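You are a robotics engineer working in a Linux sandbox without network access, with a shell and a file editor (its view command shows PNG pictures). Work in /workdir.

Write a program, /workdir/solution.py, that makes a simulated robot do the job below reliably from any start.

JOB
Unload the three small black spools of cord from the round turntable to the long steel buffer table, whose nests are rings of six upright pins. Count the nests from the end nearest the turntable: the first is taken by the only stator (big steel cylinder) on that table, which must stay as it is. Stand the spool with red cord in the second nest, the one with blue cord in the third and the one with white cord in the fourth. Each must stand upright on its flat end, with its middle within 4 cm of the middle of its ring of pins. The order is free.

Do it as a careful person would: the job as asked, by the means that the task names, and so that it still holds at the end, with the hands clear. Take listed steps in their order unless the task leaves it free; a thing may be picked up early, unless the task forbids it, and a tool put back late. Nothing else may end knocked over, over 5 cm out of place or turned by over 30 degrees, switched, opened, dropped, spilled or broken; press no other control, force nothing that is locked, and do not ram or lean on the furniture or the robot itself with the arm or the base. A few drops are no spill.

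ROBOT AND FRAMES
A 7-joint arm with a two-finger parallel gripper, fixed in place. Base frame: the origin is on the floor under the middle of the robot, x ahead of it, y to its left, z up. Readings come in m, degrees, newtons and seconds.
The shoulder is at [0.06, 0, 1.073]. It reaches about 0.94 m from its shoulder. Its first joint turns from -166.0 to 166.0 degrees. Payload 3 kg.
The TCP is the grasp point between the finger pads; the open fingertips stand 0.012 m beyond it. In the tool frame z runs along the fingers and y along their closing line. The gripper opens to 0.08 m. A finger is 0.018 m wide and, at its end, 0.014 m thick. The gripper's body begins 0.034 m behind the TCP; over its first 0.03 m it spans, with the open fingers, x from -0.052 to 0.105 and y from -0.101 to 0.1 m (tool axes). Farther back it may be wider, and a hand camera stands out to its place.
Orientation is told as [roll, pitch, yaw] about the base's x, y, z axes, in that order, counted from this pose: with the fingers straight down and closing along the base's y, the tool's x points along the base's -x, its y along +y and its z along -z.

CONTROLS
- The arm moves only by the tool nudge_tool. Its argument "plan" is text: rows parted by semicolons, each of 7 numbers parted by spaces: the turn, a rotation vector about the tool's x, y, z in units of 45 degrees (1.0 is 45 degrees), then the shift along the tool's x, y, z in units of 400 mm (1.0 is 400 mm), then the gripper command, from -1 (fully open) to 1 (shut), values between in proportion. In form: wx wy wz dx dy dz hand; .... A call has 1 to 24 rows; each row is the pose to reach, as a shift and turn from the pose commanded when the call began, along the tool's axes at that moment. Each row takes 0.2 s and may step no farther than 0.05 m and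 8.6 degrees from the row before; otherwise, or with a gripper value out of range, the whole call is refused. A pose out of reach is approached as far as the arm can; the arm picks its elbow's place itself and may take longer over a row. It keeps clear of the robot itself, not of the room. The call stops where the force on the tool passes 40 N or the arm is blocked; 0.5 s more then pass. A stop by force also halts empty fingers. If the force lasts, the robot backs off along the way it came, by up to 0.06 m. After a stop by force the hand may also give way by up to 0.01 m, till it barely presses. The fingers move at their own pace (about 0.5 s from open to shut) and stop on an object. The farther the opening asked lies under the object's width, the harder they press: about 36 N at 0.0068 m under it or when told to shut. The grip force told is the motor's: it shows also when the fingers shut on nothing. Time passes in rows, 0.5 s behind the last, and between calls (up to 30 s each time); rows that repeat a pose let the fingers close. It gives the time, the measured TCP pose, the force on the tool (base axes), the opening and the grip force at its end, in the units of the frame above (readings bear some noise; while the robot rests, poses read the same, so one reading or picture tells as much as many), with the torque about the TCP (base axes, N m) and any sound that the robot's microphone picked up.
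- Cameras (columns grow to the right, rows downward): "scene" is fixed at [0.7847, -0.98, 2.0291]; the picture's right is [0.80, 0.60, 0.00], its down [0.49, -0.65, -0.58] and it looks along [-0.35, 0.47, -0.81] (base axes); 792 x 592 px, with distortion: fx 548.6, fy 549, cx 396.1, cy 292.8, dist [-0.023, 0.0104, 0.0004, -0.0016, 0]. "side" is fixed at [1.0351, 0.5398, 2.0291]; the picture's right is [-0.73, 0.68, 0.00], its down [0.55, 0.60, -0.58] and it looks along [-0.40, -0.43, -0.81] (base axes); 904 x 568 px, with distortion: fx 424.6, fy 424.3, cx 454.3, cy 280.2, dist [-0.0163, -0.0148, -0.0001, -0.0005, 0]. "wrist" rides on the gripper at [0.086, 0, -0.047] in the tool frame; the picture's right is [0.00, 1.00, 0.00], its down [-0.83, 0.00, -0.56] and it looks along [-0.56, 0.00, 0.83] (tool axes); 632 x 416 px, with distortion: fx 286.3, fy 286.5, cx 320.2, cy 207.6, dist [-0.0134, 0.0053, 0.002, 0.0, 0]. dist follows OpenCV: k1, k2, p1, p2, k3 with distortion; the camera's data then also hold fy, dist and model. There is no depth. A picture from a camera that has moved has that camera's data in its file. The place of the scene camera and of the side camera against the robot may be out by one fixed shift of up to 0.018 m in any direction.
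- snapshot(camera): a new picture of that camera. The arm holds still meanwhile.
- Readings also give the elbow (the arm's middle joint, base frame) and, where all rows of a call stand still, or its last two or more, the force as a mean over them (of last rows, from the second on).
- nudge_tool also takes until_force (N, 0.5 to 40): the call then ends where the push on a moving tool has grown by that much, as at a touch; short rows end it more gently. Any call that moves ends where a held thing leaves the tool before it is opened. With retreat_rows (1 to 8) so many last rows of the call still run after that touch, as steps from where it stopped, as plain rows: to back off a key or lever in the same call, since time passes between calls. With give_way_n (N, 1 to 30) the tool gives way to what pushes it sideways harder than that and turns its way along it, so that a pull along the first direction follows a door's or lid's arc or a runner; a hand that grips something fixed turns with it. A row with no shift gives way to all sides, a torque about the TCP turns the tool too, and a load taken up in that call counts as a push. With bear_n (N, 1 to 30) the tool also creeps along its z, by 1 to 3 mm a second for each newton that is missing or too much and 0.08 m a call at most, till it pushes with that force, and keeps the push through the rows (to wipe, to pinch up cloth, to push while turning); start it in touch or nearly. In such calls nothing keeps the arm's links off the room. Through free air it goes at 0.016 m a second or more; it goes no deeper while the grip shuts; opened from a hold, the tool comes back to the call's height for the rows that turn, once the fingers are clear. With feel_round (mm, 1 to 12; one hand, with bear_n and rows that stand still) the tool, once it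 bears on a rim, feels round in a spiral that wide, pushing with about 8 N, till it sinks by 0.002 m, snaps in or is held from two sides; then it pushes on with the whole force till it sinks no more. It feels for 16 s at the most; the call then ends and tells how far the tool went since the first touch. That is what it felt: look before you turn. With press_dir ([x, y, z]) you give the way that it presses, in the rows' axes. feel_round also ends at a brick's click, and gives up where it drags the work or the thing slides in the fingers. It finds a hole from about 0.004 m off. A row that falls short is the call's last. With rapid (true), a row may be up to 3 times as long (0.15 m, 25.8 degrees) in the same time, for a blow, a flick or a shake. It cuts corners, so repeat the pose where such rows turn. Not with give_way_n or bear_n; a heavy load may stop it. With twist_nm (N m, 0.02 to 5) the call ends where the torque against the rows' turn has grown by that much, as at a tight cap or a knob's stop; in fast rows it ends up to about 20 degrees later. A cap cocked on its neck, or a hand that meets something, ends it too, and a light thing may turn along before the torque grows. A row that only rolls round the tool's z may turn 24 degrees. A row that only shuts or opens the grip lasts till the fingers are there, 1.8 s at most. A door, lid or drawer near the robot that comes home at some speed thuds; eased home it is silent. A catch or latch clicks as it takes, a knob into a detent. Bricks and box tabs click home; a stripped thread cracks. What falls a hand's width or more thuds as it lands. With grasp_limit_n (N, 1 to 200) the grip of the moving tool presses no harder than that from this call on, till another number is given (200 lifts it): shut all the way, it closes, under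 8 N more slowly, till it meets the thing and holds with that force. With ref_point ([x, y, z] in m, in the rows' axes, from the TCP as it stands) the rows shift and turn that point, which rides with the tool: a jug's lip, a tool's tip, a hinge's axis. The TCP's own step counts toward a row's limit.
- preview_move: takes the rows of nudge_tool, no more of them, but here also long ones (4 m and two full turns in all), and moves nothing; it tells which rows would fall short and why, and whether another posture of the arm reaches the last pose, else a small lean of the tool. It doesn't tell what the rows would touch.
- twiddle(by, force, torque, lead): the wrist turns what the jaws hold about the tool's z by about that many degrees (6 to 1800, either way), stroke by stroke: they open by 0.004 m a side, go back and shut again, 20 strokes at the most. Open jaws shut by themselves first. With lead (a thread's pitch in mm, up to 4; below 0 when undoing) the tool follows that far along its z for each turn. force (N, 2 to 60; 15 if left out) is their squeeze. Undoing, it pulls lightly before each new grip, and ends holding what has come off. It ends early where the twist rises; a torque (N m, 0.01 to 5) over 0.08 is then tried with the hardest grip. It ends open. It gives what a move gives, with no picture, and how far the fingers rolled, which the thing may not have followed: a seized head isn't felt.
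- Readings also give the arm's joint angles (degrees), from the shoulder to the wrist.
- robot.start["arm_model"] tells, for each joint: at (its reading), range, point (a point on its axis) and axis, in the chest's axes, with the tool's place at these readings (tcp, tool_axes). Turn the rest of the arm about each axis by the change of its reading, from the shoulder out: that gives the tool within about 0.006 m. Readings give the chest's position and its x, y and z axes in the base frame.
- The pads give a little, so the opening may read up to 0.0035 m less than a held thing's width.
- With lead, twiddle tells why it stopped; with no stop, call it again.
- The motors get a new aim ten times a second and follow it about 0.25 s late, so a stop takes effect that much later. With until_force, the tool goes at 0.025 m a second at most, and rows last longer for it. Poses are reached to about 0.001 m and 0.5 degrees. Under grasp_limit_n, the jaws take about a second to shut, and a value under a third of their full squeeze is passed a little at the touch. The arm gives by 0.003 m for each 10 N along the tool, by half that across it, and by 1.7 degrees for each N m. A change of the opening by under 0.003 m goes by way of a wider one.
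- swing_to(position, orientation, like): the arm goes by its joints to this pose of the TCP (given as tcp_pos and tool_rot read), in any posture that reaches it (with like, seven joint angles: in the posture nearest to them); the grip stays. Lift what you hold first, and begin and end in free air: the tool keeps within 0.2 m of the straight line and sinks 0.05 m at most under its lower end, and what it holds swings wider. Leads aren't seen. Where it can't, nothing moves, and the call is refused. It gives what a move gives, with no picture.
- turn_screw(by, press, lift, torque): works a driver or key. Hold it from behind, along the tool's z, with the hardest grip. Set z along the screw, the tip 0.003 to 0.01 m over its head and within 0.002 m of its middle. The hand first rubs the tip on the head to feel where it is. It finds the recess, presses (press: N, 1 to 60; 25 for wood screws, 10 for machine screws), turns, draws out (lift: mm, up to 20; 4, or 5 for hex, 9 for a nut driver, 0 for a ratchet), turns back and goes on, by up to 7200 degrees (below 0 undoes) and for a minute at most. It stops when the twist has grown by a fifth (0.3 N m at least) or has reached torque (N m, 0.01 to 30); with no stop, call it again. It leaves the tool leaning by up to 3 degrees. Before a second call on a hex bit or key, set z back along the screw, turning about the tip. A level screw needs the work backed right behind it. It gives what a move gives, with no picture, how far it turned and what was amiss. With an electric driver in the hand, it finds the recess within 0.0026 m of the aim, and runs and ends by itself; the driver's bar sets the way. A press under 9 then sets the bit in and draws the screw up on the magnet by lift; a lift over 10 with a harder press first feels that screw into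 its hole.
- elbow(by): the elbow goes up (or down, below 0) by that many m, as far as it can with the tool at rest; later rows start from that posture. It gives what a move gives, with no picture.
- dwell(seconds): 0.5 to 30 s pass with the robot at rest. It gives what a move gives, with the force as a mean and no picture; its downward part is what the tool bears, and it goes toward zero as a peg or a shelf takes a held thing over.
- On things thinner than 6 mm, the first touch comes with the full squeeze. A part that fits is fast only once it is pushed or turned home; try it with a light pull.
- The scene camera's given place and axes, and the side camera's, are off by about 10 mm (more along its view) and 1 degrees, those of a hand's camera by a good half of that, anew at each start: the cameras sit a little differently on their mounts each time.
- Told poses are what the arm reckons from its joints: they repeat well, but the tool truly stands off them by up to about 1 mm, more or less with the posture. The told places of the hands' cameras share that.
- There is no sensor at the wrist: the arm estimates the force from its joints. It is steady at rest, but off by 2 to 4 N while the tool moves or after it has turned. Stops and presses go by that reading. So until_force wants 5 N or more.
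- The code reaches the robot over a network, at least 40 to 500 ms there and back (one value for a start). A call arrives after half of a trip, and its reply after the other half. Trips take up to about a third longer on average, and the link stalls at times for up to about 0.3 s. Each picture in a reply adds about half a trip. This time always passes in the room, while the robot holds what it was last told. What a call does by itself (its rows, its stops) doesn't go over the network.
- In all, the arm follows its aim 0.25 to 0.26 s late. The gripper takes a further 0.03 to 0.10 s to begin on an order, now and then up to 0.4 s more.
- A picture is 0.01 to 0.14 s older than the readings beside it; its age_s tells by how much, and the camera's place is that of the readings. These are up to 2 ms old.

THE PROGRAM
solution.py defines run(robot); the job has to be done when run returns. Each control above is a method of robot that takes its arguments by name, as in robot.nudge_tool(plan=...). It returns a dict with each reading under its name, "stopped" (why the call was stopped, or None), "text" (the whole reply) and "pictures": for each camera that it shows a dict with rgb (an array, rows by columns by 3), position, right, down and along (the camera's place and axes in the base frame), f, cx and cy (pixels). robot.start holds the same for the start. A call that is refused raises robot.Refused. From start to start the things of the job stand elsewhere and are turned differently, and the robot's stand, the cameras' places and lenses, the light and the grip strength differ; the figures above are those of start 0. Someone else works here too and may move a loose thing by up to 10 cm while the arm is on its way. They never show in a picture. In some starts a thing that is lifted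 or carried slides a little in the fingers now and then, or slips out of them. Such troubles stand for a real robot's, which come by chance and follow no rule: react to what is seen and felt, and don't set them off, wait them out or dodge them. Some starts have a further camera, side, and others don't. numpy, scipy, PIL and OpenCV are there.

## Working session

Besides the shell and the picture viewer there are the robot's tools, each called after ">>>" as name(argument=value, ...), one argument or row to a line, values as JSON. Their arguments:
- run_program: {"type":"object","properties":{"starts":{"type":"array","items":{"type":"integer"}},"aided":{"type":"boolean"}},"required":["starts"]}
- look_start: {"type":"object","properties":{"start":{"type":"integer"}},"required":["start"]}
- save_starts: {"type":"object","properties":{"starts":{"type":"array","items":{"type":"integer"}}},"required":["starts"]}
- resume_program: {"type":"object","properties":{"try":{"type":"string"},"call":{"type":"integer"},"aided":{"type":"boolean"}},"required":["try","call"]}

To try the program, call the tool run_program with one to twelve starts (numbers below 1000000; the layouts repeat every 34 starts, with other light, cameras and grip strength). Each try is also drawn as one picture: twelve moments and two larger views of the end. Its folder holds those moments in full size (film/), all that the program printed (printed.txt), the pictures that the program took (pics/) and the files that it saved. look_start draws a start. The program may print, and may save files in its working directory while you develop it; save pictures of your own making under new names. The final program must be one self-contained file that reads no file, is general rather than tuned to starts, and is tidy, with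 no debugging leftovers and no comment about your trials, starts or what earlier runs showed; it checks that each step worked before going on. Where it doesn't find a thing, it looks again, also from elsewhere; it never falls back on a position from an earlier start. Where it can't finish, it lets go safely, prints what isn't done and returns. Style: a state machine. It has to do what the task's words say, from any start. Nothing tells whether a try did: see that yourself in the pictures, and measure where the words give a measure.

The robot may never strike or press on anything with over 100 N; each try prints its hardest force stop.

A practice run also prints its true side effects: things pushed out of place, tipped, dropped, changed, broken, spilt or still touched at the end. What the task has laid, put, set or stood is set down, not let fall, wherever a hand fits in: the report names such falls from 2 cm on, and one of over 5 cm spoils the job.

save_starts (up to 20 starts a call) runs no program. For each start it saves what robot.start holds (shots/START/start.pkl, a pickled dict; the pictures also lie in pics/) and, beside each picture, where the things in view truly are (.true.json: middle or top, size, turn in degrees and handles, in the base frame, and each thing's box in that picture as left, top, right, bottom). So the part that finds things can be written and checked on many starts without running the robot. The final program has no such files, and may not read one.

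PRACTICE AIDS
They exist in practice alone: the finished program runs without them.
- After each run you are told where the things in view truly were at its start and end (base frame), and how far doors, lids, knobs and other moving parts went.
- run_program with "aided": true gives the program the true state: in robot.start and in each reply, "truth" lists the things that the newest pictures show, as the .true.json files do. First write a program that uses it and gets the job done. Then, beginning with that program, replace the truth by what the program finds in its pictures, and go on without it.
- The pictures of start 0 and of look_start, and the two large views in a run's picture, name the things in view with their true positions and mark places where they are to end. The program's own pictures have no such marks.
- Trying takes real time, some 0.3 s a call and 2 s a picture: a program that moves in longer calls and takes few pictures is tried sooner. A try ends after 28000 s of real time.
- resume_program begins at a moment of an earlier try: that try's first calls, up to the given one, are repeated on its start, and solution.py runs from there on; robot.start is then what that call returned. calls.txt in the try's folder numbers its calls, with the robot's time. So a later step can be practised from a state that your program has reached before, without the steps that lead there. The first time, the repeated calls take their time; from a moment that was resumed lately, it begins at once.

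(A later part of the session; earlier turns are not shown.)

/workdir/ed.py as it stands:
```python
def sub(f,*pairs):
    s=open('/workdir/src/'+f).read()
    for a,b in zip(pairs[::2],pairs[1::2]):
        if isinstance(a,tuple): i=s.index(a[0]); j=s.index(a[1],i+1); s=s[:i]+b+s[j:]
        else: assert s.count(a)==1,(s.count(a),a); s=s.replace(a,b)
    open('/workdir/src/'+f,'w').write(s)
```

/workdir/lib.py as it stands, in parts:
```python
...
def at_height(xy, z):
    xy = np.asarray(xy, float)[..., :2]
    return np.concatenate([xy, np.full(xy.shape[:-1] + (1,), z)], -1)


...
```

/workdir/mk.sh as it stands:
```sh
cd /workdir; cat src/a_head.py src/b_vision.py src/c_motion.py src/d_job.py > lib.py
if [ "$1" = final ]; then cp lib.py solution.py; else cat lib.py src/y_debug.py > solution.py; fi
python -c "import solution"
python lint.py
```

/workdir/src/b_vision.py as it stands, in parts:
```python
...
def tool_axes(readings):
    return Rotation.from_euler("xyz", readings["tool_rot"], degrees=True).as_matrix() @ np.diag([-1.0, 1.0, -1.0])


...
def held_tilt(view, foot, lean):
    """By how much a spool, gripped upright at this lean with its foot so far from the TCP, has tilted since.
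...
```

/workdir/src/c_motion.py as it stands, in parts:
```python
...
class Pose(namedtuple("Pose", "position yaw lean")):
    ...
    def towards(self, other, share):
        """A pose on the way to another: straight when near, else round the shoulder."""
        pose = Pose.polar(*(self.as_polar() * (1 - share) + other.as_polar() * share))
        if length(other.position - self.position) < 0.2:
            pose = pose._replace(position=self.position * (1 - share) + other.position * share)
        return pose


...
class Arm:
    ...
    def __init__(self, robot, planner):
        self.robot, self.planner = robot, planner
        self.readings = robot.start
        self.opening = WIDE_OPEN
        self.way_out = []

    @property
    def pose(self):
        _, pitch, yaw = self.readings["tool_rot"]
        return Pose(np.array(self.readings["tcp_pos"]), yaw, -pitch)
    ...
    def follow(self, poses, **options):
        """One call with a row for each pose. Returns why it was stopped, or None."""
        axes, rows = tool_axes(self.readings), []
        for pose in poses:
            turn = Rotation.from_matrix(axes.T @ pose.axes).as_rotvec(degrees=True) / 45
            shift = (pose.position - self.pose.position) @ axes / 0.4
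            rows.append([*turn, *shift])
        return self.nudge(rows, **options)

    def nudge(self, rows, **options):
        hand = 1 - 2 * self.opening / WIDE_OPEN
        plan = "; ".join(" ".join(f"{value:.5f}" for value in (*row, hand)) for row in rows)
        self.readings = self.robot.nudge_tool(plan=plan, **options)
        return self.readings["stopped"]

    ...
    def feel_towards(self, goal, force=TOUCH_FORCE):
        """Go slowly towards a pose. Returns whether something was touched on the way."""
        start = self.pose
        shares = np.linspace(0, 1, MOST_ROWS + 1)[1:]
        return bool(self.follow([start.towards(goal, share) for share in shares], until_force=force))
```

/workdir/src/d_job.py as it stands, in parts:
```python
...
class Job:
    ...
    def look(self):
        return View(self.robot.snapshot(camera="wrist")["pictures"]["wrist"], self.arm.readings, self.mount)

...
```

```bash
cd /workdir && cat src/d_job.py; cat src/y_debug.py; cat ed.py
```

```text
# ---------------------------------------------------------------- the job

# Rounds of poses (bearing, reach, height, twist, lean) from which the cell is surveyed.
SURVEY_ROUNDS = (
    ((-95, 0.42, 1.42, 25, -10), (-65, 0.36, 1.42, 0, 0), (-40, 0.46, 1.42, -25, -15), (-25, 0.36, 1.46, 15, 0),
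     (20, 0.36, 1.46, -35, 0), (40, 0.42, 1.42, 25, 0), (80, 0.42, 1.42, -25, 0)),
    ((115, 0.42, 1.46, -20, 0), (60, 0.36, 1.5, 0, 5), (10, 0.46, 1.46, 30, 0), (-15, 0.4, 1.46, -20, -10),
     (-55, 0.38, 1.42, 0, -20), (-85, 0.36, 1.46, 20, 0), (-125, 0.42, 1.42, 30, 0)))


class Job:
    """The state machine: each state is a method that does one step, checks it and returns the next state."""

    MOST_VISITS, MOST_TROUBLES = 24, 6
    REGRIP_COST = 1.5

    def __init__(self, robot):
        self.robot = robot
        self.planner = Planner(robot.start)
        self.arm = Arm(robot, self.planner)
        self.mount = NOMINAL_MOUNT
        self.turntable = self.table = None
        self.spools = {}  # by colour, as last seen
        self.source = self.target = None  # the spool at hand: where it stood, and where it is to stand
        self.pick = self.place = None  # its gripping poses there

    def run(self):
        state, visits = self.survey, Counter()
        while state:
            visits[state] += 1
            try:
                state = state()
            except (Trouble, self.robot.Refused) as trouble:
                print(f"{state.__name__}: {trouble}")
                state = self.report if state == self.give_up else self.recover
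            if visits[state] >= (self.MOST_TROUBLES if state == self.recover else self.MOST_VISITS):
                state = self.give_up

    # ---- states

    def survey(self):
        """Find the camera's mount, the turntable and the buffer table."""
        self.arm.move(self.arm.pose.raised(TRAVEL_Z - self.arm.pose.position[2]))
        views = []
        for poses in SURVEY_ROUNDS:
            views += [self.look_from(Pose.polar(*pose)) for pose in poses]
            self.mount = calibrate(views)
            for view in views:
                view.mount = self.mount
            self.turntable = find_turntable(views)
            self.table = self.turntable and find_table(views, self.turntable)
            if self.table:
                return self.search
        print("The turntable and the buffer table were not both found.")
        return self.give_up

    def search(self):
        """Find all spools anew: first where they were last seen, then elsewhere and from other sides."""
        areas = [Area(self.turntable.middle, TURNTABLE_RADIUS, TURNTABLE_Z)]
        areas += [Area(self.nest(colour), NEST_PITCH * 0.6, TABLE_Z) for colour in NEST_OF]
        looks = sorted(product(areas, (0, -25, 25)), key=lambda look: look[1] != 0 or not self.spools_in(look[0]))
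        self.spools = {}
        for area, aside in looks:
            if len(self.spools) == len(NEST_OF) and all(s.quality > GOOD_QUALITY for s in self.spools_in(area)):
                continue
            for spool in find_spools(self.look_from(viewpoint(area, aside)), area):
                if spool.quality >= self.spools.get(spool.colour, spool).quality:
                    self.spools[spool.colour] = spool
        return self.choose if self.undone() else self.report

    def choose(self):
        """Take the nearest spool that can be moved: to its nest, or first to where it can be gripped better."""
        if not self.undone():
            return self.search
        waiting = [spool for colour, spool in self.spools.items() if colour in self.undone()]
        for source in sorted(waiting, key=lambda spool: reach_to(spool.xy)):
            self.source = source
            cost, self.target, self.pick, self.place = self.next_transfer()
            if np.isfinite(cost):
                return self.approach
        print("No further spool is in sight and in reach.")
        return self.give_up

    def approach(self):
        """Bring the open fingers down round the spool, aiming anew on the way."""
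        self.arm.swing(over(self.pick).drawn_in())
        self.arm.enter(over(self.pick))
        if not self.aim(0.02):
            return self.search
        if np.isinf(self.planner.costs([way_in(self.pick)], self.obstacles())[0]):
            return self.choose
        self.arm.mark_way_out(0.03)
        for share in (0.45, 0.68):
            self.arm.move(over(self.pick).towards(self.pick, share), 0.03)
            if not self.aim(0.005):
                return self.search
        self.arm.move(self.pick, 0.005, until_force=2 * TOUCH_FORCE)
        return self.grasp

    def grasp(self):
        """Shut the fingers on the cord, so that the top flange can't slip through them, and lift."""
        self.arm.set_opening(0)
        if self.arm.gap > CORD_RADIUS + SPOOL_RADIUS:
            self.arm.set_opening(WIDE_OPEN)
            self.arm.feel_towards(self.pick.backed(0.003).raised(-0.005))
            self.arm.set_opening(0)
        self.confirm_hold()
        self.arm.move(self.pick.raised(LIFT), 0.015)
        return self.transport()

    def shift(self):
        """Take the spool to a place nearby, low over the surface."""
        self.arm.cross_to(self.place)
        return self.check_hold

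    def carry(self):
        """Take the spool to its place by way of the travel height."""
        self.arm.withdraw()
        self.confirm_hold()
        self.arm.swing(over(self.place).drawn_in())
        self.confirm_hold()
        self.arm.enter(over(self.place))
        self.arm.enter(self.place.raised(LIFT), 0.02)
        return self.check_hold

    def check_hold(self):
        """See whether the spool still hangs upright."""
        self.confirm_hold()
        tilt = held_tilt(self.look(), at_height(self.target.xy, self.target.floor) - self.place.position, self.place.lean)
        if abs(tilt) < MOST_TILT:
            return self.set_down
        print(f"The {self.source.colour} spool has tilted in the fingers by {abs(tilt):.0f} degrees.")
        return self.redirect(self.target, self.place.lean + tilt)

    def set_down(self):
        """Lower the spool till it touches; a second touch confirms the first."""
        touches = [self.arm.feel_towards(self.place.raised(-0.012)) for _ in range(2)]
        self.confirm_hold()
        if not all(touches) or self.arm.pose.position[2] > self.place.position[2] + LIFT - 0.005:
            raise Trouble("the spool didn't come to stand at the height of its place")
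        return self.release

    def release(self):
        """Loosen the grip and take the pads down from under the flange, which can stick to them; then open."""
        for play in (0.006, 0.009, 0.012):
            self.arm.set_opening(max(self.arm.gap + 0.003, 2 * CORD_RADIUS + play - 0.001))
            goal = self.place.shifted(-play * at_height(self.place.axes[:, 2], 0.0))
            self.arm.feel_towards(goal.raised(-0.001), FREEING_FORCE)
            if self.arm.pose.position[2] < goal.position[2] + 0.002:
                break
        self.arm.set_opening(WIDE_OPEN)
        return self.leave

    def leave(self):
        """Draw the hand off, with the spool midway between the fingers, and see where the spool stands."""
        for _ in range(2):
            offset = offset_in_fingers(self.look(), self.target)
            if abs(offset) < 0.003:
                break
            self.arm.move(self.arm.pose.shifted(offset * self.place.axes[:, 1]), 0.005)
        self.arm.move(self.arm.pose.backed(0.045).raised(0.005), 0.01)
        self.arm.withdraw(keep=1)
        seen = find_again(self.look(), self.target, 0.05)
        if not seen:
            return self.search
        self.spools[seen.colour] = seen
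        return self.choose

    def recover(self):
        """After a trouble: put a held spool back, else back out and look again."""
        if self.arm.holding:
            return self.redirect(self.source, self.place.lean)
        self.arm.set_opening(WIDE_OPEN)
        self.arm.withdraw()
        return self.search if self.table else self.survey

    def give_up(self):
        """Stand a held spool on whatever is under it, and take the hand away."""
        if self.arm.holding:
            self.arm.mark_way_out(0.02)
            if not self.arm.feel_towards(self.arm.pose.raised(TURNTABLE_Z - self.arm.pose.position[2])):
                print("A spool is still in the hand: there is nothing under it to stand it on.")
                return self.report
        self.arm.set_opening(WIDE_OPEN)
        self.arm.withdraw()
        return self.report

    def report(self):
        for colour in self.undone():
            print(f"Not done: the {colour} spool was not seen standing in nest {NEST_OF[colour]}.")
        if not self.undone():
            print("Done: all three spools stand in their nests.")

    # ---- what the states share

    def nest(self, colour):
        return nest_middle(self.table.first_nest, self.table.direction, NEST_OF[colour])

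    def undone(self):
        return [colour for colour in NEST_OF
                if colour not in self.spools or length(self.spools[colour].xy - self.nest(colour)) > NEST_TOLERANCE]

    def spools_in(self, area):
        return [spool for spool in self.spools.values() if length(spool.xy - area.middle) < area.radius]

    def other_spools(self):
        return [spool for colour, spool in self.spools.items() if colour != self.source.colour]

    def spare_place(self):
        """The best free place on the near side of the turntable for gripping the spool at hand anew."""
        middle, obstacles = self.turntable.middle, self.obstacles()
        spots = [middle + radius * heading(angle_of(SHOULDER - middle) + angle)
                 for radius, angle in product((0.3, 0.36, 0.42), range(-40, 41, 8))]
        places = [self.source._replace(xy=xy, floor=TURNTABLE_Z) for xy in spots
                  if length(self.turntable.stators - xy).min() > 0.25
                  and all(length(spool.xy - xy) > 0.12 for spool in self.other_spools())]
        return min(places, default=self.source, key=lambda place: (
            best_grip(self.planner, place, 0, obstacles)[1] + 3 * length(place.xy - self.source.xy)))

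    def next_transfer(self):
        """The transfer of the spool at hand to its nest, or the first of two if those are safer."""
        obstacles, nest = self.obstacles(), self.source._replace(xy=self.nest(self.source.colour), floor=TABLE_Z)
        direct = plan_transfer(self.planner, self.source, nest, obstacles)
        if direct.cost < self.REGRIP_COST:
            return direct
        spare = self.spare_place()
        first = plan_transfer(self.planner, self.source, spare, obstacles)
        second = plan_transfer(self.planner, spare, nest, obstacles)
        return first if first.cost + self.REGRIP_COST + second.cost < direct.cost else direct

    def transport(self):
        """The state that takes the held spool to over its place."""
        return self.shift if can_shift(self.planner, self.arm.pose, self.place, self.obstacles()) else self.carry

    def redirect(self, target, lean):
        """Send the held spool, which is upright at this lean, to this target, or else to a spare place."""
        self.target = target
        self.place, cost = best_grip(self.planner, target, lean, self.obstacles(), like=self.arm.pose)
        if np.isinf(cost):
            self.target = self.spare_place()
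            self.place, cost = best_grip(self.planner, self.target, lean, self.obstacles(), like=self.arm.pose)
        return self.transport() if np.isfinite(cost) else self.give_up

    def obstacles(self):
        """Upright cylinders (x, y, radius, top) round everything but the spool at hand."""
        spools = [(*spool.xy, SPOOL_RADIUS, spool.floor + SPOOL_HEIGHT) for spool in self.other_spools()]
        return equipment(self.turntable, self.table) + spools

    def look(self):
        return View(self.robot.snapshot(camera="wrist")["pictures"]["wrist"], self.arm.readings, self.mount)

    def look_from(self, pose):
        self.arm.swing(pose)
        return self.look()

    def aim(self, within):
        """Correct the gripping pose by a new picture. Returns whether the spool is still there."""
        seen = find_again(self.look(), self.source, within)
        if seen:
            self.source = self.spools[seen.colour] = seen
            self.pick = grip_pose(seen, *self.pick.as_polar()[3:])
        else:
            print(f"The {self.source.colour} spool is not where it was seen; looking again.")
        return bool(seen)

    def confirm_hold(self):
        if not self.arm.holding:
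            raise Trouble(f"the {self.source.colour} spool is not in the hand")


def run(robot):
    Job(robot).run()


# ---- DEBUG (development only)
import functools, time, pickle
INJECT=False
STRESS=0
_S=[None,None];_L=[];_I=set()
def dbg(*a):
    with open('log.txt','a') as f: print(*a,file=f)
np.set_printoptions(precision=4,suppress=True,linewidth=250)
def _wrap(name):
    f=getattr(Job,name)
    @functools.wraps(f)
    def g(self,*a,**k):
        dbg('==',name, *([self.source.colour,self.pick.as_polar(),self.place.as_polar(),np.array(self.planner.margins([self.pick,self.place],self.obstacles())).ravel()] if name=='approach' else []))
        if name=='search' and not self.spools: dbg(self.turntable,self.table,self.mount)
        if name=='report': dbg('FINAL',{c:(s.xy.round(4).tolist(),self.nest(c).round(4).tolist()) for c,s in self.spools.items()})
        if name=='grasp': FORCE.pop(self.source.colour,0)
        _S[0]=name; pickle.dump(tuple(self.mount),open('mount.pkl','wb'))
        if name=='check_hold' and INJECT and self.source.colour not in _I and abs(self.place.lean)>5:
            _I.add(self.source.colour); self.arm.move(self.place.raised(LIFT+.01)); self.arm.set_opening(.0605); self.arm.set_opening(0); self.arm.move(self.place.raised(LIFT))
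        if name=='carry' and STRESS and self.source.colour not in _I:
            _I.add(self.source.colour)
            for _ in range(STRESS):
                for p in (self.place,self.pick): self.arm.swing(over(p).drawn_in()); self.confirm_hold(); self.arm.enter(over(p))
        return f(self,*a,**k)
    setattr(Job,name,g)
for _n in 'survey search choose approach grasp shift carry check_hold set_down release leave recover give_up report'.split(): _wrap(_n)
_fs=find_spools
def held_tilt(*a,_f=held_tilt):
    r=_f(*a); dbg('   tilt',r); return r
FORCE={}
def plan_transfer(pl,s,t,o,_f=plan_transfer,_d=LEANS):
    global LEANS
    LEANS=(FORCE[s.colour],) if s.colour in FORCE else _d
    return _f(pl,s,t,o)
def spool_fits(*a,_f=spool_fits):
    r=_f(*a)
    if a[1].radius<.1: dbg('   found',[(None,r[0].xy.round(4).tolist(),round(float(r[0].quality),2))])
    return r
def find_spools(*a):
    r=_fs(*a); dbg('   found',[(s.colour,s.xy.round(4).tolist(),round(float(s.quality),2)) for s in r]); return r
class _R:
    def __init__(s,r): s.r=r; s.start=r.start; s.Refused=r.Refused; s.n=0
    def __getattr__(s,name):
        def call(**k):
            s.n+=1
            try: r=getattr(s.r,name)(**k)
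            except s.Refused as e: dbg('  ',s.n,name,'REFUSED',e); raise
            if 'tcp_pos' in r: dbg('  ',s.n,name[:5],r['time_s'],r['tcp_pos'],r['tool_rot'],'F',r['ft_force'],'gap',r['finger_gap'],r['grasp_force'],r['joint angles'],(r['stopped'] or '')[:70],[l for l in r['text'].split('\n') if 'sound' in l or 'heard' in l] or '')
            else: dbg('  ',s.n,name,'#',len(_L)); _L.append((_S[0],r.get('truth'),_S[1])); pickle.dump(_L,open('log.pkl','wb'))
            if 'tcp_pos' in r: _S[1]=r['text']
            if 'truth' in r and 'tcp_pos' in r: dbg('        T',[(x['centre'],x['tilt']) for x in r['truth'] if 'spool' in x['name'] and length(np.array(x['centre'])-r['tcp_pos'])<.15])
            return r
        return call
def run(robot):
    Job(_R(robot)).run()
def sub(f,*pairs):
    s=open('/workdir/src/'+f).read()
    for a,b in zip(pairs[::2],pairs[1::2]):
        if isinstance(a,tuple): i=s.index(a[0]); j=s.index(a[1],i+1); s=s[:i]+b+s[j:]
        else: assert s.count(a)==1,(s.count(a),a); s=s.replace(a,b)
    open('/workdir/src/'+f,'w').write(s)
```

```bash
cd /workdir && ls runs | tail -5; ls runs/019_start174; cat runs/019_start174/printed.txt; grep -n "== " runs/019_start174/log.txt | head -60
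```

```text
018_start189
018_start191
018_start197
018_start198
019_start174
calls.txt
film
film.png
log.pkl
log.txt
mount.pkl
pics
printed.txt
solution.py
leave: the arm fell short of a pose
Done: all three spools stand in their nests.
1:== survey
18:== search
27:== choose
28:== approach blue [ 58.2225   0.6452   0.854  134.9564 -10.    ] [-66.836    0.6304   1.054  134.9554 -10.    ] [ 0.0401  0.0316  0.1846  0.1723 62.8621 65.8531]
40:== grasp
43:== carry
50:== check_hold
53:== set_down
56:== release
62:== leave
70:== choose
71:== approach red [ 47.8008   0.6571   0.854  -40.       0.    ] [-38.1706   0.5876   1.054   10.       0.    ] [ 0.0315  0.0289  0.15    0.1856 64.3636 62.6152]
85:== grasp
88:== carry
95:== check_hold
98:== set_down
101:== release
105:== leave
111:== choose
112:== approach white [ 50.3901   0.8631   0.862  139.8039 -40.    ] [ 57.2292   0.6765   0.862  139.7498 -40.    ] [ 0.0181  0.0495  0.022   0.1779 33.7167 58.5139]
126:== grasp
129:== shift
131:== check_hold
134:== set_down
137:== release
141:== leave
147:== choose
148:== approach white [ 56.9667   0.6795   0.854  180.     -10.    ] [-87.5787   0.7974   1.054  159.9829 -10.    ] [ 0.041   0.0299  0.1616  0.0215 28.9914 48.9776]
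161:== grasp
164:== carry
171:== check_hold
174:== set_down
177:== release
183:== leave
186:== recover
190:== search
225:== report
```

```bash
cd /workdir && sed -n 164,192p runs/019_start174/log.txt | cut -c1-260; grep -n "" runs/019_start174/calls.txt | sed -n 125,150p | cut -c1-400
```

```text
== carry
   111 nudge 235.7 [0.404, 0.5308, 0.9935] [0.0, 9.9, -123.1] F [0.4, 1.3, -1.7] gap 0.0574 27.7 [54.5, 14.5, 2.7, 114.2, -1.1, 41.4, -179.1]  
   112 nudge 239.0 [0.3112, 0.3836, 1.4216] [0.0, 10.0, -123.1] F [-0.7, -0.5, -0.5] gap 0.0574 27.9 [55.5, -13.9, 1.0, 83.5, 0.3, 100.3, -180.3]  
   113 swing 241.8 [0.5036, -0.1183, 1.4221] [0.1, 9.8, 154.5] F [1.3, 1.5, -3.1] gap 0.0574 27.6 [-11.2, -13.4, -2.1, 82.9, -2.7, 100.9, -168.5]  
   114 swing 244.9 [0.0886, -0.459, 1.4219] [0.2, 10.1, 72.3] F [0.4, -1.7, -3.5] gap 0.0574 28.3 [-79.3, -13.0, -3.9, 82.4, -5.4, 101.4, -157.0]  
   115 nudge 247.8 [0.1094, -0.7522, 1.1938] [-0.3, 10.0, 72.2] F [0.5, 0.0, -2.9] gap 0.0574 28.4 [-83.6, 36.9, -3.2, 49.5, -1.6, 84.3, -158.1]  
   116 nudge 249.9 [0.0935, -0.7965, 1.0889] [0.2, 9.8, 72.8] F [-0.7, -1.5, -1.9] gap 0.0574 27.4 [-85.2, 47.4, -3.2, 47.0, -1.3, 76.5, -159.8]  
== check_hold
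   117 snapshot # 30
   tilt 8.814714232260139
== set_down
   118 nudge 253.7 [0.0944, -0.7962, 1.0707] [-0.2, 9.8, 72.8] F [-1.6, 0.4, 0.3] gap 0.0574 28.0 [-85.2, 46.2, -3.0, 51.9, -1.0, 72.7, -159.7] stopped in row 13: the force on the tool changed by as much as was ask 
   119 nudge 255.5 [0.0943, -0.7962, 1.0708] [-0.1, 10.3, 72.3] F [0.0, -0.4, 0.6] gap 0.0574 28.2 [-85.0, 45.7, -3.2, 52.8, -1.2, 71.9, -159.1] stopped in row 5: the force on the tool changed by as much as was aske 
== release
   120 nudge 257.5 [0.0937, -0.797, 1.0708] [-0.1, 10.2, 72.3] F [1.0, 0.2, -0.5] gap 0.0689 16.3 [-85.1, 46.0, -3.2, 52.3, -1.2, 72.1, -159.1]  
   121 nudge 263.0 [0.0939, -0.7963, 1.0695] [0.1, 11.1, 72.4] F [-1.2, -0.7, 23.1] gap 0.0691 16.9 [-84.8, 45.0, -3.4, 54.5, -1.6, 70.2, -158.9]  
   122 nudge 265.4 [0.0939, -0.796, 1.0694] [0.1, 11.0, 72.4] F [2.0, 0.5, 1.1] gap 0.072 0.1 [-84.8, 44.7, -3.4, 54.9, -1.6, 70.1, -159.0]  
   123 nudge 270.9 [0.0947, -0.7946, 1.0461] [-0.1, 8.9, 72.3] F [1.7, -1.3, 12.5] gap 0.072 0.1 [-85.2, 46.5, -3.0, 54.7, -0.9, 70.6, -159.2]  
   124 nudge 273.1 [0.0941, -0.7951, 1.0461] [0.0, 8.6, 72.3] F [-1.1, -0.3, -1.5] gap 0.0799 0.0 [-85.2, 46.8, -3.0, 53.9, -0.9, 71.2, -159.2]  
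== leave
   125 snapshot # 31
   126 nudge 275.9 [0.0968, -0.7877, 1.0857] [0.0, 8.6, 72.3] F [-1.8, 1.8, -1.4] gap 0.0799 0.1 [-85.0, 45.0, -3.0, 51.4, -1.0, 75.6, -159.1]  
== recover
   127 nudge 277.4 [0.0967, -0.7878, 1.0858] [0.0, 8.6, 72.3] F [-1.8, 2.1, -0.6] gap 0.0799 0.1 [-85.0, 45.0, -3.0, 51.4, -1.0, 75.6, -159.1]  
   128 nudge 279.6 [0.1099, -0.7521, 1.1942] [0.3, 10.3, 72.3] F [-2.0, 0.7, -2.7] gap 0.0799 0.2 [-83.3, 36.7, -3.4, 49.8, -2.1, 84.2, -158.1]  
   129 nudge 282.8 [0.0867, -0.4583, 1.4217] [-0.3, 10.1, 72.2] F [0.8, 1.7, -3.8] gap 0.0799 0.1 [-78.6, -13.4, -4.9, 82.8, -5.1, 101.1, -157.1]  
== search
   130 swing 285.7 [0.5001, -0.1306, 1.4222] [0.0, 5.2, 62.9] F [-3.3, -1.9, -0.1] gap 0.0799 0.1 [-22.0, -3.9, 7.5, 69.0, -5.0, 115.8, -79.5]  
   131 swing 288.7 [0.3335, 0.3705, 1.4225] [-0.2, 0.0, 53.5] F [-1.4, -0.2, -2.1] gap 0.0799 0.0 [51.1, -4.4, 2.3, 69.8, -0.1, 114.7, -0.1]  
125:125 273.4 s snapshot
126:126 275.9 s nudge_tool
127:127 277.4 s nudge_tool
128:128 279.6 s nudge_tool
129:129 282.8 s nudge_tool
130:130 285.7 s swing_to
131:131 288.7 s swing_to
132:132 288.9 s snapshot
133:133 291.8 s swing_to
134:134 294.2 s swing_to
135:135 294.4 s snapshot
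136:136 296.7 s swing_to
137:137 296.9 s snapshot
138:138 300.1 s swing_to
139:139 302.3 s swing_to
140:140 302.5 s snapshot
141:141 306.1 s swing_to
142:142 306.3 s snapshot
143:143 309.9 s swing_to
144:144 312.9 s swing_to
145:145 313.1 s snapshot
146:146 317.1 s swing_to
147:147 317.3 s snapshot
148:148 321.2 s swing_to
149:149 321.5 s snapshot
150:150 325.5 s swing_to
```

```bash
cd /workdir && python - <<'E'
from ed import sub
sub('c_motion.py',
"""        self.way_out = []

    @property
    def pose(self):""",
"""        self.way_out = []
        self.commanded = None  # the pose that rows count from, where a contact may hold the tool back from it

    @property
    def pose(self):""",
"""        axes, rows = tool_axes(self.readings), []
        for pose in poses:
            turn = Rotation.from_matrix(axes.T @ pose.axes).as_rotvec(degrees=True) / 45
            shift = (pose.position - self.pose.position) @ axes / 0.4
            rows.append([*turn, *shift])
        return self.nudge(rows, **options)
""",
"""        origin = (self.commanded or self.pose).position
        axes = self.commanded.axes if self.commanded else tool_axes(self.readings)
        self.commanded = None
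        turns = [Rotation.from_matrix(axes.T @ pose.axes).as_rotvec(degrees=True) / 45 for pose in poses]
        shifts = [(pose.position - origin) @ axes / 0.4 for pose in poses]
        return self.nudge(np.hstack([turns, shifts]), **options)
""",
"""        return bool(self.follow([start.towards(goal, share) for share in shares], until_force=force))
""",
"""        touched = bool(self.follow([start.towards(goal, share) for share in shares], until_force=force))
        self.commanded = None if touched else goal
        return touched
""")
sub('d_job.py',
"""        tilt = held_tilt(self.look(), at_height(self.target.xy, self.target.floor) - self.place.position, self.place.lean)
""",
"""        foot = at_height(self.target.xy, self.target.floor) - self.place.position
        tilt = held_tilt(self.look(), foot, self.place.lean)
""")
E
sh mk.sh; cat ana.py
```

```text
import sys,glob,re,ast,numpy as np,geo
for d in sorted(glob.glob(sys.argv[1]),key=lambda d:(d.split('_')[0],int(d.split('start')[1].split('_')[0]))):
    L=open(d+'/log.txt').read().split('\n'); out=[]; st=None; ref=None; last=None; q=[]
    for n,l in enumerate(L):
        if l.startswith('=='):
            st=l.split()[1]
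            if st=='approach': w=l.replace('[',' ').replace(']',' ').split(); out.append('%s L%d r%d/%d'%(w[2][0],float(w[7]),float(w[13])*1e3,float(w[14])*1e3)); ref=None
            if st in('recover','give_up'): out.append(st.upper())
        elif 'REFUSED' in l: out.append('ref')
        elif l.startswith('   tilt') and abs(float(l.split()[1]))>3: out.append('tilt%.0f'%float(l.split()[1]))
        elif l.startswith('   found') and st in('approach','leave'):
            f=ast.literal_eval(l[9:]); 
            if not f or f[0][2]<.7: out.append('%s:q%s'%(st[0],f and f[0][2]))
        elif ' gap ' in l:
            b=[ast.literal_eval(x) for x in re.findall(r'\[[-0-9., ]+\]',l)]; gap=float(l.split(' gap ')[1].split()[0]); last=b
            if st=='grasp' and not .056<gap<.0595: out.append('gap%.1f'%(gap*1e3))
        elif l.startswith('        T [(') and st in('grasp','carry'):
            c,t=min(ast.literal_eval(l[10:]),key=lambda x:np.linalg.norm(np.array(x[0])-last[0])); dz=c[2]-last[0][2]
            if ref is None: ref=(dz,t)
            if abs(dz-ref[0])>.003 or abs(t-ref[1])>3: out.append('SLIDE%d,t%d@z%.2f'%((ref[0]-dz)*1e3,t,last[0][2])); ref=(dz,t)
    print(d[5:],' '.join(out))
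```

>>> run_program(
  starts=[174],
)

```text
start 174: the program ran to its end; ended at 282 s after 131 calls; force stops 0; side effects: none; picture: runs/020_start174/film.png
truly, at the start (base frame, m): lacing cord spool middle [0.502, 0.488, 0.839], turned 45.0 degrees; buffer table second nest top [0.525, -0.369, 1.0], turned 45.0 degrees; lacing cord spool middle [0.401, 0.549, 0.839], turned -160.0 degrees; buffer table third nest top [0.309, -0.585, 1.0], turned 45.0 degrees; lacing cord spool middle [0.617, 0.668, 0.839], turned -135.0 degrees; buffer table fourth nest top [0.093, -0.8, 1.0], turned 45.0 degrees; stator middle [0.726, -0.065, 1.152], turned -118.0 degrees
truly, at the end (base frame, m): lacing cord spool middle [0.521, -0.364, 1.039], turned 9.0 degrees; buffer table second nest top [0.525, -0.369, 1.0], turned 45.0 degrees; lacing cord spool middle [0.307, -0.588, 1.039], turned 88.0 degrees; buffer table third nest top [0.309, -0.585, 1.0], turned 45.0 degrees; lacing cord spool middle [0.088, -0.805, 1.039], turned 68.0 degrees; buffer table fourth nest top [0.093, -0.8, 1.0], turned 45.0 degrees; stator middle [0.726, -0.065, 1.152], turned -118.0 degrees
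truly, parts that move: rotary table turns from 0 (shut) to 360 (open) degrees: 0 at the start, 0 to 0 on the way, 0 at the end
Done: all three spools stand in their nests.
```

```bash
cd /workdir && python ana.py 'runs/020*'; tail -22 runs/020_start174/log.txt | cut -c1-200
```

```text
020_start174 b L-10 r40/31 tilt9 r L0 r30/28 w L-40 r19/49 w L-10 r41/29 tilt10
   119 nudge 262.2 [0.0924, -0.7947, 1.0537] [0.0, 10.1, 72.8] F [-0.5, -0.6, -1.2] gap 0.072 0.1 [-85.2, 45.0, -2.9, 56.5, -1.5, 69.1, -159.5]  
   120 nudge 263.9 [0.0923, -0.7947, 1.0537] [0.0, 10.1, 72.8] F [-0.4, -0.9, -1.3] gap 0.0799 0.2 [-85.2, 45.0, -2.9, 56.5, -1.5, 69.1, -159.5]  
== leave
   121 snapshot # 30
   122 nudge 266.7 [0.0944, -0.7872, 1.1033] [0.0, 10.1, 72.8] F [-1.1, 1.1, -2.1] gap 0.0799 0.1 [-85.1, 43.5, -2.9, 51.8, -1.5, 75.3, -159.5]  
   123 nudge 268.9 [0.1055, -0.7531, 1.1941] [0.0, 10.2, 72.8] F [-1.5, -1.0, -1.9] gap 0.0799 0.1 [-83.9, 37.0, -3.0, 49.3, -1.8, 84.3, -158.9]  
   124 snapshot # 31
   found [(None, [0.0884, -0.8048], 1.0)]
== choose
== search
   125 nudge 272.3 [0.089, -0.4588, 1.4222] [0.3, 9.9, 72.4] F [-0.4, -2.0, -2.0] gap 0.0799 0.0 [-78.8, -12.8, -4.3, 82.1, -5.4, 101.8, -157.0]  
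   126 swing 276.9 [0.3279, -0.2103, 1.4222] [-0.2, 0.2, -38.2] F [-5.7, -4.0, -3.4] gap 0.0799 0.1 [-37.1, -25.4, -0.6, 90.7, -0.4, 114.9, 0.4]  
   127 snapshot # 32
   found [('red', [0.5188, -0.3628], 0.94), ('red', [0.5188, -0.3628], 0.94)]
   128 swing 279.6 [0.1929, -0.3129, 1.4219] [0.2, 0.0, -66.9] F [-4.7, -3.0, -4.2] gap 0.0799 0.0 [-68.5, -25.7, 0.8, 91.0, 0.6, 114.6, -0.6]  
   129 snapshot # 33
   found [('blue', [0.3052, -0.5848], 0.92), ('blue', [0.3052, -0.5848], 0.92)]
   130 swing 281.9 [0.0783, -0.4597, 1.4219] [0.3, 0.1, -87.5] F [-4.6, -4.0, -4.2] gap 0.0799 0.1 [-88.0, -4.5, 0.1, 70.0, 0.3, 114.6, -0.2]  
   131 snapshot # 34
   found [('white', [0.0879, -0.803], 1.0), ('white', [0.0879, -0.803], 1.0)]
== report
FINAL {'red': ([0.5188, -0.3628], [0.5211, -0.3633]), 'blue': ([0.3052, -0.5848], [0.3066, -0.5802]), 'white': ([0.0879, -0.803], [0.0922, -0.797])}
```

>>> run_program(
  starts=[204,206,207,208,209,210,212,217,223,225,231,232],
)

```text
start 204: the program ran to its end; ended at 256 s after 115 calls; force stops 0; side effects: none; picture: runs/021_start204/film.png
truly, at the start (base frame, m): lacing cord spool middle [0.682, 0.352, 0.839], turned 71.0 degrees; buffer table second nest top [0.666, -0.44, 1.0], turned 45.0 degrees; lacing cord spool middle [0.544, 0.468, 0.839], turned 67.0 degrees; buffer table third nest top [0.45, -0.655, 1.0], turned 45.0 degrees; lacing cord spool middle [0.728, 0.588, 0.839], turned 52.0 degrees; buffer table fourth nest top [0.235, -0.871, 1.0], turned 45.0 degrees; stator middle [0.841, -0.296, 1.152], turned 139.0 degrees
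truly, at the end (base frame, m): lacing cord spool middle [0.658, -0.436, 1.039], turned 26.0 degrees; buffer table second nest top [0.666, -0.44, 1.0], turned 45.0 degrees; lacing cord spool middle [0.438, -0.652, 1.039], turned -96.0 degrees; buffer table third nest top [0.45, -0.655, 1.0], turned 45.0 degrees; lacing cord spool middle [0.224, -0.869, 1.039], turned -47.0 degrees; buffer table fourth nest top [0.235, -0.871, 1.0], turned 45.0 degrees; stator middle [0.841, -0.296, 1.152], turned 139.0 degrees
truly, parts that move: rotary table turns from 0 (shut) to 360 (open) degrees: 0 at the start, 0 to 0 on the way, 0 at the end
The blue spool is not where it was seen; looking again.
Done: all three spools stand in their nests.

start 206: the program ran to its end; ended at 251 s after 132 calls; force stops 0; side effects: none; picture: runs/021_start206/film.png
truly, at the start (base frame, m): lacing cord spool middle [0.484, 0.491, 0.839], turned 157.0 degrees; buffer table second nest top [0.454, -0.298, 1.0], turned 45.0 degrees; lacing cord spool middle [0.219, 0.566, 0.839], turned -165.0 degrees; buffer table third nest top [0.238, -0.514, 1.0], turned 45.0 degrees; lacing cord spool middle [0.468, 0.753, 0.839], turned -95.0 degrees; buffer table fourth nest top [0.022, -0.73, 1.0], turned 45.0 degrees; stator middle [0.718, -0.195, 1.152], turned 61.0 degrees
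truly, at the end (base frame, m): lacing cord spool middle [0.455, -0.294, 1.039], turned 39.0 degrees; buffer table second nest top [0.454, -0.298, 1.0], turned 45.0 degrees; lacing cord spool middle [0.236, -0.509, 1.039], turned 41.0 degrees; buffer table third nest top [0.238, -0.514, 1.0], turned 45.0 degrees; lacing cord spool middle [0.024, -0.726, 1.039], turned 34.0 degrees; buffer table fourth nest top [0.022, -0.73, 1.0], turned 45.0 degrees; stator middle [0.718, -0.195, 1.152], turned 61.0 degrees
truly, parts that move: rotary table turns from 0 (shut) to 360 (open) degrees: 0 at the start, 0 to 0 on the way, -0 at the end
Done: all three spools stand in their nests.

start 207: the program ran to its end; ended at 312 s after 139 calls; force stops 0; side effects: none; picture: runs/021_start207/film.png
truly, at the start (base frame, m): lacing cord spool middle [0.477, 0.577, 0.839], turned 80.0 degrees; buffer table second nest top [0.525, -0.299, 1.0], turned 45.0 degrees; lacing cord spool middle [0.217, 0.629, 0.839], turned 137.0 degrees; buffer table third nest top [0.309, -0.514, 1.0], turned 45.0 degrees; lacing cord spool middle [0.538, 0.734, 0.839], turned -79.0 degrees; buffer table fourth nest top [0.093, -0.73, 1.0], turned 45.0 degrees; stator middle [0.772, -0.146, 1.152], turned 176.0 degrees
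truly, at the end (base frame, m): lacing cord spool middle [0.521, -0.291, 1.039], turned -17.0 degrees; buffer table second nest top [0.525, -0.299, 1.0], turned 45.0 degrees; lacing cord spool middle [0.308, -0.51, 1.039], turned -14.0 degrees; buffer table third nest top [0.309, -0.514, 1.0], turned 45.0 degrees; lacing cord spool middle [0.094, -0.727, 1.039], turned 67.0 degrees; buffer table fourth nest top [0.093, -0.73, 1.0], turned 45.0 degrees; stator middle [0.772, -0.146, 1.152], turned 176.0 degrees
truly, parts that move: rotary table turns from 0 (shut) to 360 (open) degrees: 0 at the start, 0 to 0 on the way, -0 at the end
The blue spool is not where it was seen; looking again.
Done: all three spools stand in their nests.

start 208: the program ran to its end; ended at 270 s after 122 calls; force stops 0; side effects: none; picture: runs/021_start208/film.png
truly, at the start (base frame, m): lacing cord spool middle [0.502, 0.488, 0.839], turned 45.0 degrees; buffer table second nest top [0.525, -0.369, 1.0], turned 45.0 degrees; lacing cord spool middle [0.401, 0.549, 0.839], turned -160.0 degrees; buffer table third nest top [0.309, -0.585, 1.0], turned 45.0 degrees; lacing cord spool middle [0.617, 0.668, 0.839], turned -135.0 degrees; buffer table fourth nest top [0.093, -0.8, 1.0], turned 45.0 degrees; stator middle [0.726, -0.065, 1.152], turned -118.0 degrees
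truly, at the end (base frame, m): lacing cord spool middle [0.522, -0.363, 1.039], turned 9.0 degrees; buffer table second nest top [0.525, -0.369, 1.0], turned 45.0 degrees; lacing cord spool middle [0.308, -0.58, 1.039], turned 75.0 degrees; buffer table third nest top [0.309, -0.585, 1.0], turned 45.0 degrees; lacing cord spool middle [0.093, -0.797, 1.039], turned 81.0 degrees; buffer table fourth nest top [0.093, -0.8, 1.0], turned 45.0 degrees; stator middle [0.726, -0.065, 1.152], turned -118.0 degrees
truly, parts that move: rotary table turns from 0 (shut) to 360 (open) degrees: 0 at the start, 0 to 0 on the way, 0 at the end
The white spool is not where it was seen; looking again.
Done: all three spools stand in their nests.

start 209: the program ran to its end; ended at 252 s after 132 calls; force stops 0; side effects: none; picture: runs/021_start209/film.png
truly, at the start (base frame, m): lacing cord spool middle [0.517, 0.595, 0.839], turned 133.0 degrees; buffer table second nest top [0.489, -0.192, 1.0], turned 45.0 degrees; lacing cord spool middle [0.255, 0.785, 0.839], turned 20.0 degrees; buffer table third nest top [0.274, -0.408, 1.0], turned 45.0 degrees; lacing cord spool middle [0.402, 0.788, 0.839], turned -53.0 degrees; buffer table fourth nest top [0.058, -0.624, 1.0], turned 45.0 degrees; stator middle [0.61, 0.09, 1.152], turned 28.0 degrees
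truly, at the end (base frame, m): lacing cord spool middle [0.487, -0.196, 1.039], turned -4.0 degrees; buffer table second nest top [0.489, -0.192, 1.0], turned 45.0 degrees; lacing cord spool middle [0.272, -0.404, 1.039], turned -148.0 degrees; buffer table third nest top [0.274, -0.408, 1.0], turned 45.0 degrees; lacing cord spool middle [0.054, -0.623, 1.039], turned 84.0 degrees; buffer table fourth nest top [0.058, -0.624, 1.0], turned 45.0 degrees; stator middle [0.61, 0.09, 1.152], turned 28.0 degrees
truly, parts that move: rotary table turns from 0 (shut) to 360 (open) degrees: 0 at the start, 0 to 0 on the way, 0 at the end
Done: all three spools stand in their nests.

start 210: the program ran to its end; ended at 260 s after 133 calls; force stops 0; side effects: none; picture: runs/021_start210/film.png
truly, at the start (base frame, m): lacing cord spool middle [0.411, 0.514, 0.839], turned 89.0 degrees; buffer table second nest top [0.419, -0.263, 1.0], turned 45.0 degrees; lacing cord spool middle [0.084, 0.781, 0.839], turned 120.0 degrees; buffer table third nest top [0.203, -0.479, 1.0], turned 45.0 degrees; lacing cord spool middle [0.435, 0.776, 0.839], turned -156.0 degrees; buffer table fourth nest top [-0.013, -0.694, 1.0], turned 45.0 degrees; stator middle [0.634, -0.047, 1.152], turned 33.0 degrees
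truly, at the end (base frame, m): lacing cord spool middle [0.419, -0.259, 1.039], turned -23.0 degrees; buffer table second nest top [0.419, -0.263, 1.0], turned 45.0 degrees; lacing cord spool middle [0.203, -0.475, 1.039], turned -71.0 degrees; buffer table third nest top [0.203, -0.479, 1.0], turned 45.0 degrees; lacing cord spool middle [-0.013, -0.691, 1.039], turned -20.0 degrees; buffer table fourth nest top [-0.013, -0.694, 1.0], turned 45.0 degrees; stator middle [0.634, -0.047, 1.152], turned 33.0 degrees
truly, parts that move: rotary table turns from 0 (shut) to 360 (open) degrees: 0 at the start, 0 to 0 on the way, -0 at the end
Done: all three spools stand in their nests.

start 212: the program ran to its end; ended at 279 s after 135 calls; force stops 0; side effects: none; picture: runs/021_start212/film.png
truly, at the start (base frame, m): lacing cord spool middle [0.429, 0.686, 0.839], turned 135.0 degrees; buffer table second nest top [0.454, -0.228, 1.0], turned 45.0 degrees; lacing cord spool middle [0.151, 0.793, 0.839], turned -78.0 degrees; buffer table third nest top [0.238, -0.443, 1.0], turned 45.0 degrees; lacing cord spool middle [0.478, 0.803, 0.839], turned 162.0 degrees; buffer table fourth nest top [0.022, -0.659, 1.0], turned 45.0 degrees; stator middle [0.632, -0.078, 1.152], turned -101.0 degrees
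truly, at the end (base frame, m): lacing cord spool middle [0.458, -0.224, 1.039], turned 74.0 degrees; buffer table second nest top [0.454, -0.228, 1.0], turned 45.0 degrees; lacing cord spool middle [0.238, -0.439, 1.039], turned 136.0 degrees; buffer table third nest top [0.238, -0.443, 1.0], turned 45.0 degrees; lacing cord spool middle [0.024, -0.655, 1.039], turned 20.0 degrees; buffer table fourth nest top [0.022, -0.659, 1.0], turned 45.0 degrees; stator middle [0.632, -0.078, 1.152], turned -101.0 degrees
truly, parts that move: rotary table turns from 0 (shut) to 360 (open) degrees: 0 at the start, 0 to 0 on the way, -0 at the end
Done: all three spools stand in their nests.

start 217: the program ran to its end; ended at 258 s after 132 calls; force stops 0; side effects: none; picture: runs/021_start217/film.png
truly, at the start (base frame, m): lacing cord spool middle [0.477, 0.505, 0.839], turned 51.0 degrees; buffer table second nest top [0.454, -0.298, 1.0], turned 45.0 degrees; lacing cord spool middle [0.192, 0.612, 0.839], turned 83.0 degrees; buffer table third nest top [0.238, -0.514, 1.0], turned 45.0 degrees; lacing cord spool middle [0.45, 0.779, 0.839], turned 135.0 degrees; buffer table fourth nest top [0.023, -0.73, 1.0], turned 45.0 degrees; stator middle [0.631, -0.155, 1.152], turned 36.0 degrees
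truly, at the end (base frame, m): lacing cord spool middle [0.454, -0.291, 1.039], turned -46.0 degrees; buffer table second nest top [0.454, -0.298, 1.0], turned 45.0 degrees; lacing cord spool middle [0.24, -0.51, 1.039], turned -76.0 degrees; buffer table third nest top [0.238, -0.514, 1.0], turned 45.0 degrees; lacing cord spool middle [0.025, -0.726, 1.039], turned -84.0 degrees; buffer table fourth nest top [0.023, -0.73, 1.0], turned 45.0 degrees; stator middle [0.631, -0.155, 1.152], turned 36.0 degrees
truly, parts that move: rotary table turns from 0 (shut) to 360 (open) degrees: -0 at the start, -0 to -0 on the way, 0 at the end
Done: all three spools stand in their nests.

start 223: the program ran to its end; ended at 318 s after 143 calls; force stops 0; side effects: none; picture: runs/021_start223/film.png
truly, at the start (base frame, m): lacing cord spool middle [0.564, 0.401, 0.839], turned -132.0 degrees; buffer table second nest top [0.525, -0.369, 1.0], turned 45.0 degrees; lacing cord spool middle [0.316, 0.522, 0.839], turned -142.0 degrees; buffer table third nest top [0.309, -0.585, 1.0], turned 45.0 degrees; lacing cord spool middle [0.544, 0.699, 0.839], turned 34.0 degrees; buffer table fourth nest top [0.093, -0.8, 1.0], turned 45.0 degrees; stator middle [0.698, -0.233, 1.152], turned -41.0 degrees
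truly, at the end (base frame, m): lacing cord spool middle [0.523, -0.362, 1.039], turned 171.0 degrees; buffer table second nest top [0.525, -0.369, 1.0], turned 45.0 degrees; lacing cord spool middle [0.307, -0.578, 1.039], turned 133.0 degrees; buffer table third nest top [0.309, -0.585, 1.0], turned 45.0 degrees; lacing cord spool middle [0.093, -0.795, 1.039], turned -130.0 degrees; buffer table fourth nest top [0.093, -0.8, 1.0], turned 45.0 degrees; stator middle [0.698, -0.233, 1.152], turned -41.0 degrees
truly, parts that move: rotary table turns from 0 (shut) to 360 (open) degrees: 0 at the start, 0 to 0 on the way, 0 at the end
The blue spool is not where it was seen; looking again.
Done: all three spools stand in their nests.

start 225: the program ran to its end; ended at 242 s after 114 calls; force stops 0; side effects: none; picture: runs/021_start225/film.png
truly, at the start (base frame, m): lacing cord spool middle [0.539, 0.433, 0.839], turned -58.0 degrees; buffer table second nest top [0.525, -0.369, 1.0], turned 45.0 degrees; lacing cord spool middle [0.306, 0.486, 0.839], turned 122.0 degrees; buffer table third nest top [0.309, -0.585, 1.0], turned 45.0 degrees; lacing cord spool middle [0.507, 0.641, 0.839], turned 75.0 degrees; buffer table fourth nest top [0.093, -0.8, 1.0], turned 45.0 degrees; stator middle [0.704, -0.221, 1.152], turned -85.0 degrees
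truly, at the end (base frame, m): lacing cord spool middle [0.519, -0.366, 1.039], turned -86.0 degrees; buffer table second nest top [0.525, -0.369, 1.0], turned 45.0 degrees; lacing cord spool middle [0.306, -0.577, 1.039], turned 30.0 degrees; buffer table third nest top [0.309, -0.585, 1.0], turned 45.0 degrees; lacing cord spool middle [0.089, -0.797, 1.039], turned -48.0 degrees; buffer table fourth nest top [0.093, -0.8, 1.0], turned 45.0 degrees; stator middle [0.704, -0.221, 1.152], turned -85.0 degrees
truly, parts that move: rotary table turns from 0 (shut) to 360 (open) degrees: -0 at the start, -0 to -0 on the way, -0 at the end
Done: all three spools stand in their nests.

start 231: the program ran to its end; ended at 235 s after 112 calls; force stops 0; side effects: none; picture: runs/021_start231/film.png
truly, at the start (base frame, m): lacing cord spool middle [0.456, 0.586, 0.839], turned -69.0 degrees; buffer table second nest top [0.419, -0.192, 1.0], turned 45.0 degrees; lacing cord spool middle [0.133, 0.851, 0.839], turned 113.0 degrees; buffer table third nest top [0.203, -0.408, 1.0], turned 45.0 degrees; lacing cord spool middle [0.379, 0.816, 0.839], turned 80.0 degrees; buffer table fourth nest top [-0.013, -0.624, 1.0], turned 45.0 degrees; stator middle [0.637, 0.018, 1.152], turned 16.0 degrees
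truly, at the end (base frame, m): lacing cord spool middle [0.423, -0.189, 1.039], turned 167.0 degrees; buffer table second nest top [0.419, -0.192, 1.0], turned 45.0 degrees; lacing cord spool middle [0.207, -0.404, 1.039], turned -51.0 degrees; buffer table third nest top [0.203, -0.408, 1.0], turned 45.0 degrees; lacing cord spool middle [0.447, 0.876, 0.839], turned 83.0 degrees; buffer table fourth nest top [-0.013, -0.624, 1.0], turned 45.0 degrees; stator middle [0.637, 0.018, 1.152], turned 16.0 degrees
truly, parts that move: rotary table turns from 0 (shut) to 360 (open) degrees: 0 at the start, 0 to 0 on the way, 0 at the end
The white spool is not where it was seen; looking again.
No further spool is in sight and in reach.
Not done: the white spool was not seen standing in nest 4.

start 232: the program ran to its end; ended at 289 s after 143 calls; force stops 0; side effects: none; picture: runs/021_start232/film.png
truly, at the start (base frame, m): lacing cord spool middle [0.393, 0.671, 0.839], turned 69.0 degrees; buffer table second nest top [0.454, -0.228, 1.0], turned 45.0 degrees; lacing cord spool middle [0.173, 0.726, 0.839], turned 71.0 degrees; buffer table third nest top [0.238, -0.443, 1.0], turned 45.0 degrees; lacing cord spool middle [0.446, 0.8, 0.839], turned -61.0 degrees; buffer table fourth nest top [0.022, -0.659, 1.0], turned 45.0 degrees; stator middle [0.747, 0.08, 1.152], turned 62.0 degrees
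truly, at the end (base frame, m): lacing cord spool middle [0.455, -0.222, 1.039], turned -33.0 degrees; buffer table second nest top [0.454, -0.228, 1.0], turned 45.0 degrees; lacing cord spool middle [0.241, -0.443, 1.039], turned -79.0 degrees; buffer table third nest top [0.238, -0.443, 1.0], turned 45.0 degrees; lacing cord spool middle [0.025, -0.654, 1.039], turned 151.0 degrees; buffer table fourth nest top [0.022, -0.659, 1.0], turned 45.0 degrees; stator middle [0.747, 0.08, 1.152], turned 62.0 degrees
truly, parts that move: rotary table turns from 0 (shut) to 360 (open) degrees: -0 at the start, -0 to -0 on the way, -0 at the end
The blue spool is not where it was seen; looking again.
Done: all three spools stand in their nests.
```

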